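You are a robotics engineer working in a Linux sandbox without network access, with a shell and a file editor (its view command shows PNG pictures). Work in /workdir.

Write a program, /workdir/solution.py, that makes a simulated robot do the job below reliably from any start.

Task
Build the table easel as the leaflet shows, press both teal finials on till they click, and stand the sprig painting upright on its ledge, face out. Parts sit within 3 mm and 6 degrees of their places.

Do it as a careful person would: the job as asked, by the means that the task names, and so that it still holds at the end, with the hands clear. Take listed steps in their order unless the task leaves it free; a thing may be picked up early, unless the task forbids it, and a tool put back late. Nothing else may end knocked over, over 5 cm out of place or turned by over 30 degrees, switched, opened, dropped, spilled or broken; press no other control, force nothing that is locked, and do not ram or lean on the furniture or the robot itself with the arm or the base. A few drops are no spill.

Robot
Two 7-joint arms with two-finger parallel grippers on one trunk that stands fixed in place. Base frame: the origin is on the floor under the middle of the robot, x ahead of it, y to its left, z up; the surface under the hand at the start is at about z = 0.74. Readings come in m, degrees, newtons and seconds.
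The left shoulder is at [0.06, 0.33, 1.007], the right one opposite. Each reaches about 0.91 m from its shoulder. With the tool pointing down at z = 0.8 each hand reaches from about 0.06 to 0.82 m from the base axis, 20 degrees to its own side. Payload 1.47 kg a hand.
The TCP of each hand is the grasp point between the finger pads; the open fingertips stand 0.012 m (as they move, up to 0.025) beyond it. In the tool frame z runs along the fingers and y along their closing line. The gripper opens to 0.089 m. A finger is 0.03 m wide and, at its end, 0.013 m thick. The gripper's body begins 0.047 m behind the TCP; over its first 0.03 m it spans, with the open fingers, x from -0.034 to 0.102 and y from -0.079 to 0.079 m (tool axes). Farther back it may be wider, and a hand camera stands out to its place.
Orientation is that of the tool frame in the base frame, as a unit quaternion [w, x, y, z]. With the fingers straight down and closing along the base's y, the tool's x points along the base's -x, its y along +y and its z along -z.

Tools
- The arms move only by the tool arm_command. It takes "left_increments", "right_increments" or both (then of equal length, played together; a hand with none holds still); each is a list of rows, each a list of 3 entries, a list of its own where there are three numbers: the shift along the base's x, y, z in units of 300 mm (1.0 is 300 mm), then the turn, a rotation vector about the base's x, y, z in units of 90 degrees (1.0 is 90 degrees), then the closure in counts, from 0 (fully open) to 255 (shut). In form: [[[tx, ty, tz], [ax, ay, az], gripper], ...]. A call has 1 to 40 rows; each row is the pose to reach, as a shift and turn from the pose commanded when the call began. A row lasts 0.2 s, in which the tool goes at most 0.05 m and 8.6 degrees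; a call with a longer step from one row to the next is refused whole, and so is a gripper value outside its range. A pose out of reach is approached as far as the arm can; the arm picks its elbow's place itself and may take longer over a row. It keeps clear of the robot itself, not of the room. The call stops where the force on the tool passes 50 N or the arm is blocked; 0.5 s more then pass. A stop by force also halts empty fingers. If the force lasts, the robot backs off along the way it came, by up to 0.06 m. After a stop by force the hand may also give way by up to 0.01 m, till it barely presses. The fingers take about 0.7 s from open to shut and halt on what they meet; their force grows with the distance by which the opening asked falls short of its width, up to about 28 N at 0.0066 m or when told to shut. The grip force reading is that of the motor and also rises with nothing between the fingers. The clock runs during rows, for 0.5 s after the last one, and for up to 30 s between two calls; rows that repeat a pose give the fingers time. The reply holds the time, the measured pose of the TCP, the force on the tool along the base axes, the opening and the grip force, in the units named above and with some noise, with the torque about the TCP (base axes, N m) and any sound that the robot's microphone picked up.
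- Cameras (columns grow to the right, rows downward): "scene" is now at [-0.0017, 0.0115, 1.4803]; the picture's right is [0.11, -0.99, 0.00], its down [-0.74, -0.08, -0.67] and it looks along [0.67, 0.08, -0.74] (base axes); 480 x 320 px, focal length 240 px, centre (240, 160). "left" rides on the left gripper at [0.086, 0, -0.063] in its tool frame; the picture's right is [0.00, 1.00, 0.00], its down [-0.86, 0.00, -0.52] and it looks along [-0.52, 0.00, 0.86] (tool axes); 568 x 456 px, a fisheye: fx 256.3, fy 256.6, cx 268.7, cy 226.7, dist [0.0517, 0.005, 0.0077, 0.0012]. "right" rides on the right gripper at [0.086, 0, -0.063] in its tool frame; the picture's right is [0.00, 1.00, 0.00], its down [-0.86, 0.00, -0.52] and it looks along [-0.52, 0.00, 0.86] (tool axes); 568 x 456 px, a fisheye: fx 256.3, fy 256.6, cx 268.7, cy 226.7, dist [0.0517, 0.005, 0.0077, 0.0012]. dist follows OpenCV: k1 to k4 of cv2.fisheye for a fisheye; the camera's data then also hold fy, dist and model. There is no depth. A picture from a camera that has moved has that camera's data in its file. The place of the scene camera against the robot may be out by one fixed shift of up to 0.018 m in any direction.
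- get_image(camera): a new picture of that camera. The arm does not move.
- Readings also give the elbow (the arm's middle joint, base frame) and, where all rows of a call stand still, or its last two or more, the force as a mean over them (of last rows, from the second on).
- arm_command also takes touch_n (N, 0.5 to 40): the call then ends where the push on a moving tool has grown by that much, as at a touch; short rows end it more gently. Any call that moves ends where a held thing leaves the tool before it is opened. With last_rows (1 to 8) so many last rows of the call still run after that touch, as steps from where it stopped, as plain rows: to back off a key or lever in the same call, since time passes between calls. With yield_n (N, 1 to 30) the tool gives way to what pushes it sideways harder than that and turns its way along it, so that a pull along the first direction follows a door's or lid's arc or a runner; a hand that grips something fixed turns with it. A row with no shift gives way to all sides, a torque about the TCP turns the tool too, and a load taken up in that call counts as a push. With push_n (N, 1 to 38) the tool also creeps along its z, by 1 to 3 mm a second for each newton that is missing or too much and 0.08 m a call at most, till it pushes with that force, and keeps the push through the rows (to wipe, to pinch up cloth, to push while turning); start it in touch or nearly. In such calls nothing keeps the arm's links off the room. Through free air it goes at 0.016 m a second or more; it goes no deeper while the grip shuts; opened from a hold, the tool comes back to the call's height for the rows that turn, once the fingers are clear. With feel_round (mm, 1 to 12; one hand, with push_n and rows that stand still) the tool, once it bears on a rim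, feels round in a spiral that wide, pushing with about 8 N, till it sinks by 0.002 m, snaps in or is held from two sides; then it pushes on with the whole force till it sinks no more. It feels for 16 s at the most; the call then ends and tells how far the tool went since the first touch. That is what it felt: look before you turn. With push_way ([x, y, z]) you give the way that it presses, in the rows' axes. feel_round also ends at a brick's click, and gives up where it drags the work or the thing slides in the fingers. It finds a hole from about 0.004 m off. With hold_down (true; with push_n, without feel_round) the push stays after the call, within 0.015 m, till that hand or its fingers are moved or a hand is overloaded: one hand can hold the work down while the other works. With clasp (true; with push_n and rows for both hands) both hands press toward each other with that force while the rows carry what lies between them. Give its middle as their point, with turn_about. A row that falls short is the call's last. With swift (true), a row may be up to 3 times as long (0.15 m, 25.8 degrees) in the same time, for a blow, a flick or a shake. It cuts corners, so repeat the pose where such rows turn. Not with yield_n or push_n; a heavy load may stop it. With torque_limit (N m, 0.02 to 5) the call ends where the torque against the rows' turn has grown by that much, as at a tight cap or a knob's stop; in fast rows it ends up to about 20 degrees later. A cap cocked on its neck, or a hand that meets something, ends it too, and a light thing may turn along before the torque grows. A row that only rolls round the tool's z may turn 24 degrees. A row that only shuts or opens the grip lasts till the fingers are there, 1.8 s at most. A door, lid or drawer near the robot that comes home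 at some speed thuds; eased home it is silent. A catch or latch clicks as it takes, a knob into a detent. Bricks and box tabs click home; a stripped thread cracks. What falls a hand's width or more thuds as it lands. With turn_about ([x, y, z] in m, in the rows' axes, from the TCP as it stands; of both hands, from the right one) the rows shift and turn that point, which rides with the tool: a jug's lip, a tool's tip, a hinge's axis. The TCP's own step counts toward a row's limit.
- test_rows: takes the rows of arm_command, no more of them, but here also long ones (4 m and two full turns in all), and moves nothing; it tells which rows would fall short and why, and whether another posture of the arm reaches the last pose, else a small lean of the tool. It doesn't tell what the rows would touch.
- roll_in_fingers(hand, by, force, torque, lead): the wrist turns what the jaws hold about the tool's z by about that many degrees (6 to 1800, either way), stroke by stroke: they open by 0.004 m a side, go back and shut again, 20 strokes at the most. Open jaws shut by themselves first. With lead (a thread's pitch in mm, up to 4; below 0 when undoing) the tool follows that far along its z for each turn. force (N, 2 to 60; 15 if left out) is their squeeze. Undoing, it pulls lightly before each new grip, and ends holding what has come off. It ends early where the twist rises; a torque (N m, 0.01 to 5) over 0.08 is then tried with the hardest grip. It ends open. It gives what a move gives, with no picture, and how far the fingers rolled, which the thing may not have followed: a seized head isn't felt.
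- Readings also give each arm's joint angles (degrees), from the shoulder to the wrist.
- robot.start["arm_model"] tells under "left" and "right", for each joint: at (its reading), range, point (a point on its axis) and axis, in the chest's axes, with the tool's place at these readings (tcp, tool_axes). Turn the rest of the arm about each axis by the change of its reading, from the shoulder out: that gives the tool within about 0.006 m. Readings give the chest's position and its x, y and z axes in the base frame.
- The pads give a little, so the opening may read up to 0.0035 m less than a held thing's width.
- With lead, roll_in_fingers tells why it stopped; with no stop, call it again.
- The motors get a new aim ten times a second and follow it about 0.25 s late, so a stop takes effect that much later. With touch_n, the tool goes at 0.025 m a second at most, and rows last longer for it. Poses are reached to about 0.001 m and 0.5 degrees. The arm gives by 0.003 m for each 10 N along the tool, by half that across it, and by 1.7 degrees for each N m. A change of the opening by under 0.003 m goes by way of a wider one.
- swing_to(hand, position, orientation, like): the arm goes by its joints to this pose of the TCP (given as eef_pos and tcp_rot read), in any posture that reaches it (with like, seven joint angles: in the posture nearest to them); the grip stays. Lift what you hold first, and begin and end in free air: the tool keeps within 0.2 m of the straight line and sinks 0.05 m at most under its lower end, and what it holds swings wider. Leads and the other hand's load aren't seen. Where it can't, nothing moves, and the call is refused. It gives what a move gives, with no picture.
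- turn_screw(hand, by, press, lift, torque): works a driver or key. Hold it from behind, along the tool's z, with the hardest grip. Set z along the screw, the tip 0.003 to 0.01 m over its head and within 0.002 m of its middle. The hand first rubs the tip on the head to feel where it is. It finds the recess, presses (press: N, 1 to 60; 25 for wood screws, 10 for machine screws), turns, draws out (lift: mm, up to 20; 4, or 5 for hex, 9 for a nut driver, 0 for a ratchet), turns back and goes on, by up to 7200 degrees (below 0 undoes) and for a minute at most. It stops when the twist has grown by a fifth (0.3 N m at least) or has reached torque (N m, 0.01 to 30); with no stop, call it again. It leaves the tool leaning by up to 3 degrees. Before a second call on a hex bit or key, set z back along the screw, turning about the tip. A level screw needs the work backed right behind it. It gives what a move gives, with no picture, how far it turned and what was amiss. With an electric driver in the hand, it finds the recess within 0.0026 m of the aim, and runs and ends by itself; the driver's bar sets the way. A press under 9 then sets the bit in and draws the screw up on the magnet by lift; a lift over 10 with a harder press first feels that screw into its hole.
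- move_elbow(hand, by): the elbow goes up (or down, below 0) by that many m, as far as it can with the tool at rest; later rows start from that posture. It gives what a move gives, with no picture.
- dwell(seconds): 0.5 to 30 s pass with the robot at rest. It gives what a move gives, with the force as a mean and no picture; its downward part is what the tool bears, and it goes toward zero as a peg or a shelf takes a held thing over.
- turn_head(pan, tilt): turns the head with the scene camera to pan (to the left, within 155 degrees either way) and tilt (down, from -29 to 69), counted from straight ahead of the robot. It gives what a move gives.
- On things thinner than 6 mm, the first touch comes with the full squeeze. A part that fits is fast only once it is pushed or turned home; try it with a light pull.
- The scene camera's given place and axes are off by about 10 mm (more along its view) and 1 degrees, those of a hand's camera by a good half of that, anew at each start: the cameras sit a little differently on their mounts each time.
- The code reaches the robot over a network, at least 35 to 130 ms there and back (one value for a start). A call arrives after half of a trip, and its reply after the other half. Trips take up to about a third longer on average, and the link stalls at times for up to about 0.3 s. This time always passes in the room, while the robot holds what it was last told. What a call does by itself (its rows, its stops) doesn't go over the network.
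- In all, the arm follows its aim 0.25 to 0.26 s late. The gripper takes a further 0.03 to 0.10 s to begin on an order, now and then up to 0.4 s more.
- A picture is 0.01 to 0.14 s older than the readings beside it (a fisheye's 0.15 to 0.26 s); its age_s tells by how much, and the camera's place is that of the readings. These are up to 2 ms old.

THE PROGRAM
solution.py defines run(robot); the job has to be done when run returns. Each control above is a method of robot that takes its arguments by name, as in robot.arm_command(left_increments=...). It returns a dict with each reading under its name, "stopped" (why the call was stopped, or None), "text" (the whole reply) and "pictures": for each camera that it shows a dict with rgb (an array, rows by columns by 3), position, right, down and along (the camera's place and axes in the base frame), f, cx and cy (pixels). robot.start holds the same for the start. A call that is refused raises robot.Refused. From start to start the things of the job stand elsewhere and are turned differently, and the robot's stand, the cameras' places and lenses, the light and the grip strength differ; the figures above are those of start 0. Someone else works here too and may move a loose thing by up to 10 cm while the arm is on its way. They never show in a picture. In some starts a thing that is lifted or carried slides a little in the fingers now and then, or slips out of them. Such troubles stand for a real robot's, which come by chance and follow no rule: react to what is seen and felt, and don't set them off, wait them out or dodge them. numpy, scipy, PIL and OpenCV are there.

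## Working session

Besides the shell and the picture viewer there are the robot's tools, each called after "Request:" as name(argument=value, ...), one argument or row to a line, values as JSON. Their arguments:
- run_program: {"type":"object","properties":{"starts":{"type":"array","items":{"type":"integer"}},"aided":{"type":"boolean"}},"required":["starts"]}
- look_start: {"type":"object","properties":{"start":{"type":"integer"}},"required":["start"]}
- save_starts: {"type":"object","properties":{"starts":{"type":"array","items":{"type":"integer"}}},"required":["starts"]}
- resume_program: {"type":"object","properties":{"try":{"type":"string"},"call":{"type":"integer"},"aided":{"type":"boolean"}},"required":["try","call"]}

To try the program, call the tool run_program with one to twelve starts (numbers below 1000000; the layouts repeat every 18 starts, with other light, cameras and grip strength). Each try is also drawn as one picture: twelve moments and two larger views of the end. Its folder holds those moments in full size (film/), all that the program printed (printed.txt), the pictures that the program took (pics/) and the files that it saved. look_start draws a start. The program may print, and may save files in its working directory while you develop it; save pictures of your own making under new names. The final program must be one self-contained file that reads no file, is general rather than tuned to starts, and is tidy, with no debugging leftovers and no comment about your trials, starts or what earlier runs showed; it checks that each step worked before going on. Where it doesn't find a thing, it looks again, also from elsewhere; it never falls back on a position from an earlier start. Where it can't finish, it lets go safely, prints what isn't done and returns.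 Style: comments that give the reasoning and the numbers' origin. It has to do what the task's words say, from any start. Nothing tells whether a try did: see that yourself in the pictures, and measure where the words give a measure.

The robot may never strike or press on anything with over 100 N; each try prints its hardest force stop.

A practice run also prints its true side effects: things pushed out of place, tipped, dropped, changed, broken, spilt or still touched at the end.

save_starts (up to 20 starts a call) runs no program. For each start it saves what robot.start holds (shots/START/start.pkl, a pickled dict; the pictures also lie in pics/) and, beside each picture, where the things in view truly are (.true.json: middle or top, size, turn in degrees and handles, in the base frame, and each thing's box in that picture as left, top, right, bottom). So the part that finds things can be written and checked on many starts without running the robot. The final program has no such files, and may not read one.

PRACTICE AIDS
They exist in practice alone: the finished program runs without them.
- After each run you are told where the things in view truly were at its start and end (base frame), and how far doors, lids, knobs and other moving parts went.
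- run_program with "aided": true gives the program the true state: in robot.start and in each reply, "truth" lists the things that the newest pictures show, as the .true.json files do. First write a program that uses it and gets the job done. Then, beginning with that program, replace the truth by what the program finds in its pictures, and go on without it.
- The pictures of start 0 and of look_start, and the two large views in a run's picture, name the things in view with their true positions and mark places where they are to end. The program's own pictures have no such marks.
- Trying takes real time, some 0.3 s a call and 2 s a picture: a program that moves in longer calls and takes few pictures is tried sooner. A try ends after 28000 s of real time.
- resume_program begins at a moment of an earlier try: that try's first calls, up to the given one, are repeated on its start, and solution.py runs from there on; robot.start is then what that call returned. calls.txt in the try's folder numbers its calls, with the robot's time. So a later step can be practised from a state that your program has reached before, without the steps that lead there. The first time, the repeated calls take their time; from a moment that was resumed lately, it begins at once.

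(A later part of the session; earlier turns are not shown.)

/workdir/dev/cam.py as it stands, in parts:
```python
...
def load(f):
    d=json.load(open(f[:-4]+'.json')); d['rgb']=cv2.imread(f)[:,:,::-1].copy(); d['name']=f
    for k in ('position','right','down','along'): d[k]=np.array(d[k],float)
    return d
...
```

Request:
run_program(
  starts=[0,2,3,4,5,6,9,11,13,14,15,17],
  aided=true,
)

```text
start 0: the program ran to its end; ended at 92 s after 53 calls; force stops 0; side effects: none; picture: runs/016_start0/film.png
truly, at the start (base frame, m): easel side middle [0.582, 0.29, 0.841], turned -90.0 degrees; easel side middle [0.582, -0.09, 0.841], turned -90.0 degrees; easel ledge middle [0.713, 0.4, 0.756], turned 65.0 degrees; easel top rail middle [0.713, -0.035, 0.752], turned 69.0 degrees; sprig painting middle [0.717, -0.18, 0.801], turned -90.0 degrees; teal finial middle [0.758, 0.296, 0.757], turned -90.0 degrees; teal finial middle [0.489, 0.062, 0.757], turned -92.0 degrees; red t-shirt middle [0.612, -0.65, 0.742]; easel base middle [0.582, 0.1, 0.755], turned -90.0 degrees
truly, at the end (base frame, m): easel side middle [0.582, 0.29, 0.841], turned -90.0 degrees; easel side middle [0.582, -0.09, 0.841], turned -90.0 degrees; easel ledge middle [0.713, 0.4, 0.756], turned 65.0 degrees; easel top rail middle [0.713, -0.035, 0.752], turned 69.0 degrees; sprig painting middle [0.717, -0.18, 0.801], turned -90.0 degrees; teal finial middle [0.758, 0.296, 0.757], turned -90.0 degrees; teal finial middle [0.489, 0.062, 0.757], turned -92.0 degrees; easel base middle [0.582, 0.1, 0.755], turned -90.0 degrees; blue project board middle [0.642, 0.1, 0.754], turned -90.0 degrees; table easel leaflet middle [0.912, 0.1, 0.873], turned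 -90.0 degrees
f_pos: [0.5803, 0.0999, 1.0154]
right_tcp_rot: [-0.003, 1.0, -0.008, 0.003]
right_ft_force: [-0.6, 0.3, -0.4]
right_wrist_torque: [0.01, 0.0, -0.01]
right_width: 0.0889
right_grasp_force: 0.1
right_joint angles: [35.6, 58.7, 21.4, 20.4, -18.5, 101.6, 44.0]
right_elbow: [0.2729, -0.1556, 1.1176]
right hand out of reach, approached as far as the arm can: row 7 (row 7: the arm is stretched; short by 0.005 m and 1.0 degrees)
right joints allow a turn about the tool's z of: [130.0, -220.0]
chest position: [-0.0001, 0.0001, 1.0072]
chest axes: [[1.0, 0.0, 0.0], [0.0, 1.0, -0.0001], [0.0, 0.0001, 1.0]]
head pan, tilt: [4.1, 51.9]
clock: 88.7
left_eef_pos: [0.33, 0.5191, 1.0999]
left_tcp_rot: [-0.001, 0.966, 0.257, 0.001]
left_ft_force: [0.3, -0.3, -0.6]
left_wrist_torque: [-0.01, 0.01, -0.01]
left_width: 0.0888
left_grasp_force: 0.0
left_joint angles: [-20.3, -29.2, -10.7, 121.8, -5.3, 86.7, 0.4]
left_elbow: [-0.0352, 0.3052, 1.2902]
right_eef_pos: [0.5757, 0.0991, 1.0189]
right_tcp_rot: [0.0, 1.0, -0.003, 0.001]
right_ft_force: [0.5, 0.2, 0.3]
right_wrist_torque: [-0.02, 0.01, 0.0]
right_width: 0.0889
right_grasp_force: 0.0
right_joint angles: [36.2, 58.7, 20.5, 19.4, -17.9, 102.9, 43.5]
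right_elbow: [0.2728, -0.1499, 1.114]
right hand out of reach, approached as far as the arm can: row 1 (row 1: the arm is stretched; short by 0.005 m and 0.0 degrees)
right joints allow a turn about the tool's z of: [130.0, -220.0]
chest position: [-0.0001, 0.0, 1.0072]
chest axes: [[1.0, 0.0, 0.0], [0.0, 1.0, 0.0], [0.0, 0.0, 1.0]]
head pan, tilt: [4.1, 51.9]
clock: 91.0
left_eef_pos: [0.3299, 0.5194, 1.0999]
left_tcp_rot: [-0.001, 0.966, 0.257, 0.001]
left_ft_force: [1.3, 0.0, -0.3]
left_wrist_torque: [0.01, -0.01, -0.03]
left_width: 0.0888
left_grasp_force: 0.1
left_joint angles: [-20.3, -29.2, -10.7, 121.8, -5.3, 86.7, 0.4]
left_elbow: [-0.0352, 0.3052, 1.2902]
right_eef_pos: [0.5748, 0.0998, 1.019]
right_tcp_rot: [0.001, 1.0, 0.001, 0.001]
right_ft_force: [-0.2, 0.5, 0.1]
right_wrist_torque: [0.04, 0.01, 0.04]
right_width: 0.0889
right_grasp_force: 0.0
right_joint angles: [36.0, 57.8, 20.3, 21.2, -17.7, 102.2, 43.2]
right_elbow: [0.2695, -0.1542, 1.1225]
right hand out of reach, approached as far as the arm can: row 1 (row 1: the arm is stretched; short by 0.009 m and 0.0 degrees)
right joints allow a turn about the tool's z of: [130.0, -220.0]
chest position: [-0.0001, 0.0, 1.0072]
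chest axes: [[1.0, 0.0, 0.0], [0.0, 1.0, 0.0], [0.0, 0.0, 1.0]]
head pan, tilt: [4.1, 51.9]

start 2: the program ran to its end; ended at 92 s after 48 calls; force stops 0; side effects: none; picture: runs/016_start2/film.png
truly, at the start (base frame, m): easel side middle [0.482, 0.34, 0.841], turned -90.0 degrees; easel side middle [0.482, -0.04, 0.841], turned -90.0 degrees; easel ledge middle [0.568, 0.464, 0.756], turned 46.0 degrees; easel top rail middle [0.62, -0.012, 0.752], turned 171.0 degrees; sprig painting middle [0.617, -0.13, 0.801], turned -90.0 degrees; teal finial middle [0.553, 0.277, 0.757], turned 41.0 degrees; teal finial middle [0.545, -0.136, 0.757], turned 40.0 degrees; easel base middle [0.482, 0.15, 0.755], turned -90.0 degrees; blue project board middle [0.542, 0.15, 0.754], turned -90.0 degrees
truly, at the end (base frame, m): easel side middle [0.482, 0.34, 0.841], turned -90.0 degrees; easel side middle [0.482, -0.04, 0.841], turned -90.0 degrees; easel ledge middle [0.568, 0.464, 0.756], turned 46.0 degrees; easel top rail middle [0.62, -0.012, 0.752], turned 171.0 degrees; sprig painting middle [0.617, -0.13, 0.801], turned -90.0 degrees; teal finial middle [0.553, 0.277, 0.757], turned 41.0 degrees; teal finial middle [0.545, -0.136, 0.757], turned 40.0 degrees; red t-shirt middle [0.512, -0.6, 0.742]

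start 3: the program ran to its end; ended at 91 s after 48 calls; force stops 0; side effects: none; picture: runs/016_start3/film.png
truly, at the start (base frame, m): easel side middle [0.531, 0.14, 0.841], turned -90.0 degrees; easel side middle [0.532, -0.24, 0.841], turned -90.0 degrees; easel ledge middle [0.537, 0.32, 0.756], turned 30.0 degrees; easel top rail middle [0.731, 0.261, 0.752], turned -86.0 degrees; sprig painting middle [0.667, -0.33, 0.801], turned -90.0 degrees; teal finial middle [0.519, 0.062, 0.757], turned 120.0 degrees; teal finial middle [0.744, -0.318, 0.757], turned 93.0 degrees; easel base middle [0.532, -0.05, 0.755], turned -90.0 degrees; blue project board middle [0.592, -0.05, 0.754], turned -90.0 degrees
truly, at the end (base frame, m): easel side middle [0.531, 0.14, 0.841], turned -90.0 degrees; easel side middle [0.532, -0.24, 0.841], turned -90.0 degrees; easel ledge middle [0.537, 0.32, 0.756], turned 30.0 degrees; easel top rail middle [0.731, 0.261, 0.752], turned -86.0 degrees; sprig painting middle [0.667, -0.33, 0.801], turned -90.0 degrees; teal finial middle [0.519, 0.062, 0.757], turned 120.0 degrees; teal finial middle [0.744, -0.318, 0.757], turned 93.0 degrees

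start 4: the program ran to its end; ended at 94 s after 48 calls; force stops 0; side effects: none; picture: runs/016_start4/film.png
truly, at the start (base frame, m): easel side middle [0.431, 0.14, 0.841], turned -90.0 degrees; easel side middle [0.432, -0.24, 0.841], turned -90.0 degrees; easel ledge middle [0.312, 0.273, 0.75], turned 89.0 degrees; easel top rail middle [0.628, 0.192, 0.752], turned 97.0 degrees; sprig painting middle [0.567, -0.33, 0.801], turned -90.0 degrees; teal finial middle [0.497, 0.212, 0.757], turned -106.0 degrees; teal finial middle [0.352, -0.385, 0.757], turned 23.0 degrees; easel base middle [0.432, -0.05, 0.755], turned -90.0 degrees; blue project board middle [0.492, -0.05, 0.754], turned -90.0 degrees
truly, at the end (base frame, m): easel side middle [0.431, 0.14, 0.841], turned -90.0 degrees; easel side middle [0.432, -0.24, 0.841], turned -90.0 degrees; easel ledge middle [0.312, 0.273, 0.75], turned 89.0 degrees; easel top rail middle [0.628, 0.192, 0.752], turned 97.0 degrees; sprig painting middle [0.567, -0.33, 0.801], turned -90.0 degrees; teal finial middle [0.497, 0.212, 0.757], turned -106.0 degrees; teal finial middle [0.352, -0.385, 0.757], turned 23.0 degrees

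start 5: the program ran to its end; ended at 91 s after 48 calls; force stops 0; side effects: none; picture: runs/016_start5/film.png
truly, at the start (base frame, m): easel side middle [0.531, 0.19, 0.841], turned -90.0 degrees; easel side middle [0.532, -0.19, 0.841], turned -90.0 degrees; easel ledge middle [0.458, 0.278, 0.756], turned 26.0 degrees; easel top rail middle [0.671, -0.051, 0.752], turned 36.0 degrees; sprig painting middle [0.667, -0.28, 0.801], turned -90.0 degrees; teal finial middle [0.735, 0.24, 0.757], turned 11.0 degrees; teal finial middle [0.63, -0.213, 0.757], turned 28.0 degrees; red t-shirt middle [0.562, -0.75, 0.742]
truly, at the end (base frame, m): easel side middle [0.531, 0.19, 0.841], turned -90.0 degrees; easel side middle [0.532, -0.19, 0.841], turned -90.0 degrees; easel ledge middle [0.458, 0.278, 0.756], turned 26.0 degrees; easel top rail middle [0.671, -0.051, 0.752], turned 36.0 degrees; sprig painting middle [0.667, -0.28, 0.801], turned -90.0 degrees; teal finial middle [0.735, 0.24, 0.757], turned 11.0 degrees; teal finial middle [0.63, -0.213, 0.757], turned 28.0 degrees

start 6: the program ran to its end; ended at 90 s after 48 calls; force stops 0; side effects: none; picture: runs/016_start6/film.png
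truly, at the start (base frame, m): easel side middle [0.482, 0.29, 0.841], turned -90.0 degrees; easel side middle [0.482, -0.09, 0.841], turned -90.0 degrees; easel ledge middle [0.65, 0.185, 0.756], turned 98.0 degrees; easel top rail middle [0.348, 0.164, 0.746], turned 87.0 degrees; sprig painting middle [0.617, -0.18, 0.801], turned -90.0 degrees; teal finial middle [0.349, 0.35, 0.751], turned 33.0 degrees; teal finial middle [0.579, -0.055, 0.757], turned -24.0 degrees; easel base middle [0.482, 0.1, 0.755], turned -90.0 degrees; blue project board middle [0.542, 0.1, 0.754], turned -90.0 degrees
truly, at the end (base frame, m): easel side middle [0.482, 0.29, 0.841], turned -90.0 degrees; easel side middle [0.482, -0.09, 0.841], turned -90.0 degrees; easel ledge middle [0.65, 0.185, 0.756], turned 98.0 degrees; easel top rail middle [0.348, 0.164, 0.746], turned 87.0 degrees; sprig painting middle [0.617, -0.18, 0.801], turned -90.0 degrees; teal finial middle [0.349, 0.35, 0.751], turned 33.0 degrees; teal finial middle [0.579, -0.055, 0.757], turned -24.0 degrees; red t-shirt middle [0.512, -0.65, 0.742]

start 9: the program ran to its end; ended at 93 s after 48 calls; force stops 0; side effects: none; picture: runs/016_start9/film.png
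truly, at the start (base frame, m): easel side middle [0.482, 0.19, 0.841], turned -90.0 degrees; easel side middle [0.482, -0.19, 0.841], turned -90.0 degrees; easel ledge middle [0.481, 0.373, 0.756], turned -117.0 degrees; easel top rail middle [0.668, -0.033, 0.752], turned 107.0 degrees; sprig painting middle [0.617, -0.28, 0.801], turned -90.0 degrees; teal finial middle [0.353, 0.07, 0.751], turned -127.0 degrees; teal finial middle [0.613, -0.158, 0.757], turned 126.0 degrees; red t-shirt middle [0.512, -0.75, 0.742]; easel base middle [0.482, 0.0, 0.755], turned -90.0 degrees; blue project board middle [0.542, 0.0, 0.754], turned -90.0 degrees
truly, at the end (base frame, m): easel side middle [0.482, 0.19, 0.841], turned -90.0 degrees; easel side middle [0.482, -0.19, 0.841], turned -90.0 degrees; easel ledge middle [0.481, 0.373, 0.756], turned -117.0 degrees; easel top rail middle [0.668, -0.033, 0.752], turned 107.0 degrees; sprig painting middle [0.617, -0.28, 0.801], turned -90.0 degrees; teal finial middle [0.353, 0.07, 0.751], turned -127.0 degrees; teal finial middle [0.613, -0.158, 0.757], turned 126.0 degrees

start 11: the program ran to its end; ended at 92 s after 48 calls; force stops 0; side effects: none; picture: runs/016_start11/film.png
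truly, at the start (base frame, m): easel side middle [0.432, 0.29, 0.841], turned -90.0 degrees; easel side middle [0.432, -0.09, 0.841], turned -90.0 degrees; easel ledge middle [0.57, 0.445, 0.756], turned -23.0 degrees; easel top rail middle [0.586, 0.154, 0.752], turned -102.0 degrees; sprig painting middle [0.567, -0.18, 0.801], turned -90.0 degrees; teal finial middle [0.41, 0.338, 0.757], turned -46.0 degrees; teal finial middle [0.548, -0.096, 0.757], turned 132.0 degrees; easel base middle [0.432, 0.1, 0.755], turned -90.0 degrees; blue project board middle [0.492, 0.1, 0.754], turned -90.0 degrees
truly, at the end (base frame, m): easel side middle [0.432, 0.29, 0.841], turned -90.0 degrees; easel side middle [0.432, -0.09, 0.841], turned -90.0 degrees; easel ledge middle [0.57, 0.445, 0.756], turned -23.0 degrees; easel top rail middle [0.586, 0.154, 0.752], turned -102.0 degrees; sprig painting middle [0.567, -0.18, 0.801], turned -90.0 degrees; teal finial middle [0.548, -0.096, 0.757], turned 132.0 degrees; red t-shirt middle [0.462, -0.65, 0.742]

start 13: the program ran to its end; ended at 91 s after 48 calls; force stops 0; side effects: none; picture: runs/016_start13/film.png
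truly, at the start (base frame, m): easel side middle [0.481, 0.29, 0.841], turned -90.0 degrees; easel side middle [0.482, -0.09, 0.841], turned -90.0 degrees; easel ledge middle [0.587, 0.325, 0.756], turned -65.0 degrees; easel top rail middle [0.535, -0.186, 0.752], turned 110.0 degrees; sprig painting middle [0.617, -0.18, 0.801], turned -90.0 degrees; teal finial middle [0.466, 0.405, 0.757], turned 45.0 degrees; teal finial middle [0.578, 0.089, 0.757], turned -10.0 degrees; easel base middle [0.482, 0.1, 0.755], turned -90.0 degrees; blue project board middle [0.542, 0.1, 0.754], turned -90.0 degrees; table easel leaflet middle [0.812, 0.1, 0.873], turned -90.0 degrees
truly, at the end (base frame, m): easel side middle [0.481, 0.29, 0.841], turned -90.0 degrees; easel side middle [0.482, -0.09, 0.841], turned -90.0 degrees; easel ledge middle [0.587, 0.325, 0.756], turned -65.0 degrees; easel top rail middle [0.535, -0.186, 0.752], turned 110.0 degrees; sprig painting middle [0.617, -0.18, 0.801], turned -90.0 degrees; teal finial middle [0.466, 0.405, 0.757], turned 45.0 degrees; teal finial middle [0.578, 0.089, 0.757], turned -10.0 degrees; red t-shirt middle [0.512, -0.65, 0.742]

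start 14: the program ran to its end; ended at 88 s after 48 calls; force stops 0; side effects: none; picture: runs/016_start14/film.png
truly, at the start (base frame, m): easel side middle [0.581, 0.19, 0.841], turned -90.0 degrees; easel side middle [0.582, -0.19, 0.841], turned -90.0 degrees; easel ledge middle [0.726, 0.285, 0.756], turned -9.0 degrees; easel top rail middle [0.748, 0.137, 0.752], turned 77.0 degrees; sprig painting middle [0.717, -0.28, 0.801], turned -90.0 degrees; teal finial middle [0.612, 0.23, 0.757], turned -22.0 degrees; teal finial middle [0.45, -0.3, 0.751], turned -33.0 degrees
truly, at the end (base frame, m): easel side middle [0.581, 0.19, 0.841], turned -90.0 degrees; easel side middle [0.582, -0.19, 0.841], turned -90.0 degrees; easel ledge middle [0.726, 0.285, 0.756], turned -9.0 degrees; easel top rail middle [0.748, 0.137, 0.752], turned 77.0 degrees; sprig painting middle [0.717, -0.28, 0.801], turned -90.0 degrees; teal finial middle [0.45, -0.3, 0.751], turned -33.0 degrees

start 15: the program ran to its end; ended at 93 s after 48 calls; force stops 0; side effects: none; picture: runs/016_start15/film.png
truly, at the start (base frame, m): easel side middle [0.481, 0.34, 0.841], turned -90.0 degrees; easel side middle [0.482, -0.04, 0.841], turned -90.0 degrees; easel ledge middle [0.643, 0.441, 0.756], turned 118.0 degrees; easel top rail middle [0.598, 0.042, 0.752], turned 89.0 degrees; sprig painting middle [0.617, -0.13, 0.801], turned -90.0 degrees; teal finial middle [0.602, 0.32, 0.757], turned 96.0 degrees; teal finial middle [0.417, 0.026, 0.757], turned 68.0 degrees; easel base middle [0.482, 0.15, 0.755], turned -90.0 degrees; blue project board middle [0.542, 0.15, 0.754], turned -90.0 degrees
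truly, at the end (base frame, m): easel side middle [0.481, 0.34, 0.841], turned -90.0 degrees; easel side middle [0.482, -0.04, 0.841], turned -90.0 degrees; easel ledge middle [0.643, 0.441, 0.756], turned 118.0 degrees; easel top rail middle [0.598, 0.042, 0.752], turned 89.0 degrees; sprig painting middle [0.617, -0.13, 0.801], turned -90.0 degrees; teal finial middle [0.602, 0.32, 0.757], turned 96.0 degrees; teal finial middle [0.417, 0.026, 0.757], turned 68.0 degrees; red t-shirt middle [0.512, -0.6, 0.742]

start 17: the program crashed; ended at 93 s after 49 calls; force stops 0; side effects: none; picture: runs/016_start17/film.png
truly, at the start (base frame, m): easel side middle [0.531, 0.34, 0.841], turned -90.0 degrees; easel side middle [0.532, -0.04, 0.841], turned -90.0 degrees; easel ledge middle [0.623, 0.445, 0.756], turned 117.0 degrees; easel top rail middle [0.72, 0.148, 0.752], turned 104.0 degrees; sprig painting middle [0.667, -0.13, 0.801], turned -90.0 degrees; teal finial middle [0.418, 0.201, 0.751], turned 124.0 degrees; teal finial middle [0.589, -0.107, 0.757], turned 2.0 degrees; easel base middle [0.532, 0.15, 0.755], turned -90.0 degrees; blue project board middle [0.592, 0.15, 0.754], turned -90.0 degrees
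truly, at the end (base frame, m): easel side middle [0.531, 0.34, 0.841], turned -90.0 degrees; easel side middle [0.532, -0.04, 0.841], turned -90.0 degrees; easel ledge middle [0.623, 0.445, 0.756], turned 117.0 degrees; easel top rail middle [0.72, 0.148, 0.752], turned 104.0 degrees; sprig painting middle [0.667, -0.13, 0.801], turned -90.0 degrees; teal finial middle [0.418, 0.201, 0.751], turned 124.0 degrees; teal finial middle [0.589, -0.107, 0.757], turned 2.0 degrees; easel base middle [0.532, 0.15, 0.755], turned -90.0 degrees; blue project board middle [0.592, 0.15, 0.754], turned -90.0 degrees; table easel leaflet middle [0.862, 0.15, 0.873], turned -90.0 degrees
clock: 91.1
left_eef_pos: [0.3286, 0.5217, 1.1006]
left_tcp_rot: [-0.001, 0.966, 0.26, 0.0]
left_ft_force: [0.1, -0.3, 0.3]
left_wrist_torque: [0.0, 0.0, 0.02]
left_width: 0.0888
left_grasp_force: 0.0
left_joint angles: [-23.1, -28.7, -9.0, 121.5, -4.4, 86.9, -0.7]
left_elbow: [-0.0316, 0.3002, 1.2889]
right_eef_pos: [0.5252, 0.1226, 1.0241]
right_tcp_rot: [0.001, 1.0, -0.012, -0.001]
right_ft_force: [0.0, 0.0, 0.6]
right_wrist_torque: [0.03, 0.03, 0.03]
right_width: 0.0885
right_grasp_force: 0.0
right_joint angles: [45.0, 69.5, 9.4, -3.7, -9.6, 114.3, 45.7]
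right_elbow: [0.2616, -0.1176, 1.0609]
right hand out of reach, approached as far as the arm can: row 8 (row 8: joint 4 at its end (1 is at the shoulder); short by 0.008 m and 0.0 degrees)
right joints allow a turn about the tool's z of: [130.0, -220.0]
chest position: [-0.0001, -0.0002, 1.007]
chest axes: [[1.0, 0.0, 0.0], [0.0, 1.0, 0.0], [0.0, 0.0, 1.0]]
head pan, tilt: [4.0, 52.0]
Traceback (most recent call last):
  File "solution.py", line 557, in run
    a.travel(P(-0.06,0,1.02,0),a.rest); break
    ~~~~~~~~^^^^^^^^^^^^^^^^^^^^^^^^^^
  File "solution.py", line 495, in travel
    raise Trouble(f"the {self.name} arm stopped: {why}")
<run_path>.Trouble: the right arm stopped: out of reach

During handling of the above exception, another exception occurred:

Traceback (most recent call last):
  File "solution.py", line 558, in run
    except Trouble: print(readings['text'][:1500]); a.travel(shift(-0.03,0,0)@a.aim)
                                                    ~~~~~~~~^^^^^^^^^^^^^^^^^^^^^^^^
  File "solution.py", line 495, in travel
    raise Trouble(f"the {self.name} arm stopped: {why}")
<run_path>.Trouble: the right arm stopped: out of reach
```

```bash
cd /workdir
python3 - <<'E'
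import pickle,glob,numpy as np,cv2
fs=sorted(glob.glob('runs/01[56]*/log.pkl'))
ims=[]
for f in fs[:12]:
    l=pickle.load(open(f,'rb'))
    im=l[0]['pic']['rgb'][40:240,110:430].copy()
    cv2.putText(im,f.split('/')[1],(3,12),0,0.4,(255,255,0),1); ims.append(im)
M=np.vstack([np.hstack(ims[i:i+4]) for i in range(0,12,4)])
cv2.imwrite('pics/a.png',M[:,:,::-1])
ims=[]
for f in (fs[0],fs[5],fs[9]):
    l=pickle.load(open(f,'rb'))
    ims+= [cv2.resize(l[i]['pic']['rgb'],None,fx=0.75,fy=0.75,interpolation=cv2.INTER_AREA) for i in (1,2,5)]
M=np.vstack([np.hstack(ims[i:i+3]) for i in range(0,9,3)])
cv2.imwrite('pics/b.png',M[:,:,::-1])
E
```

```text
(no output)
```

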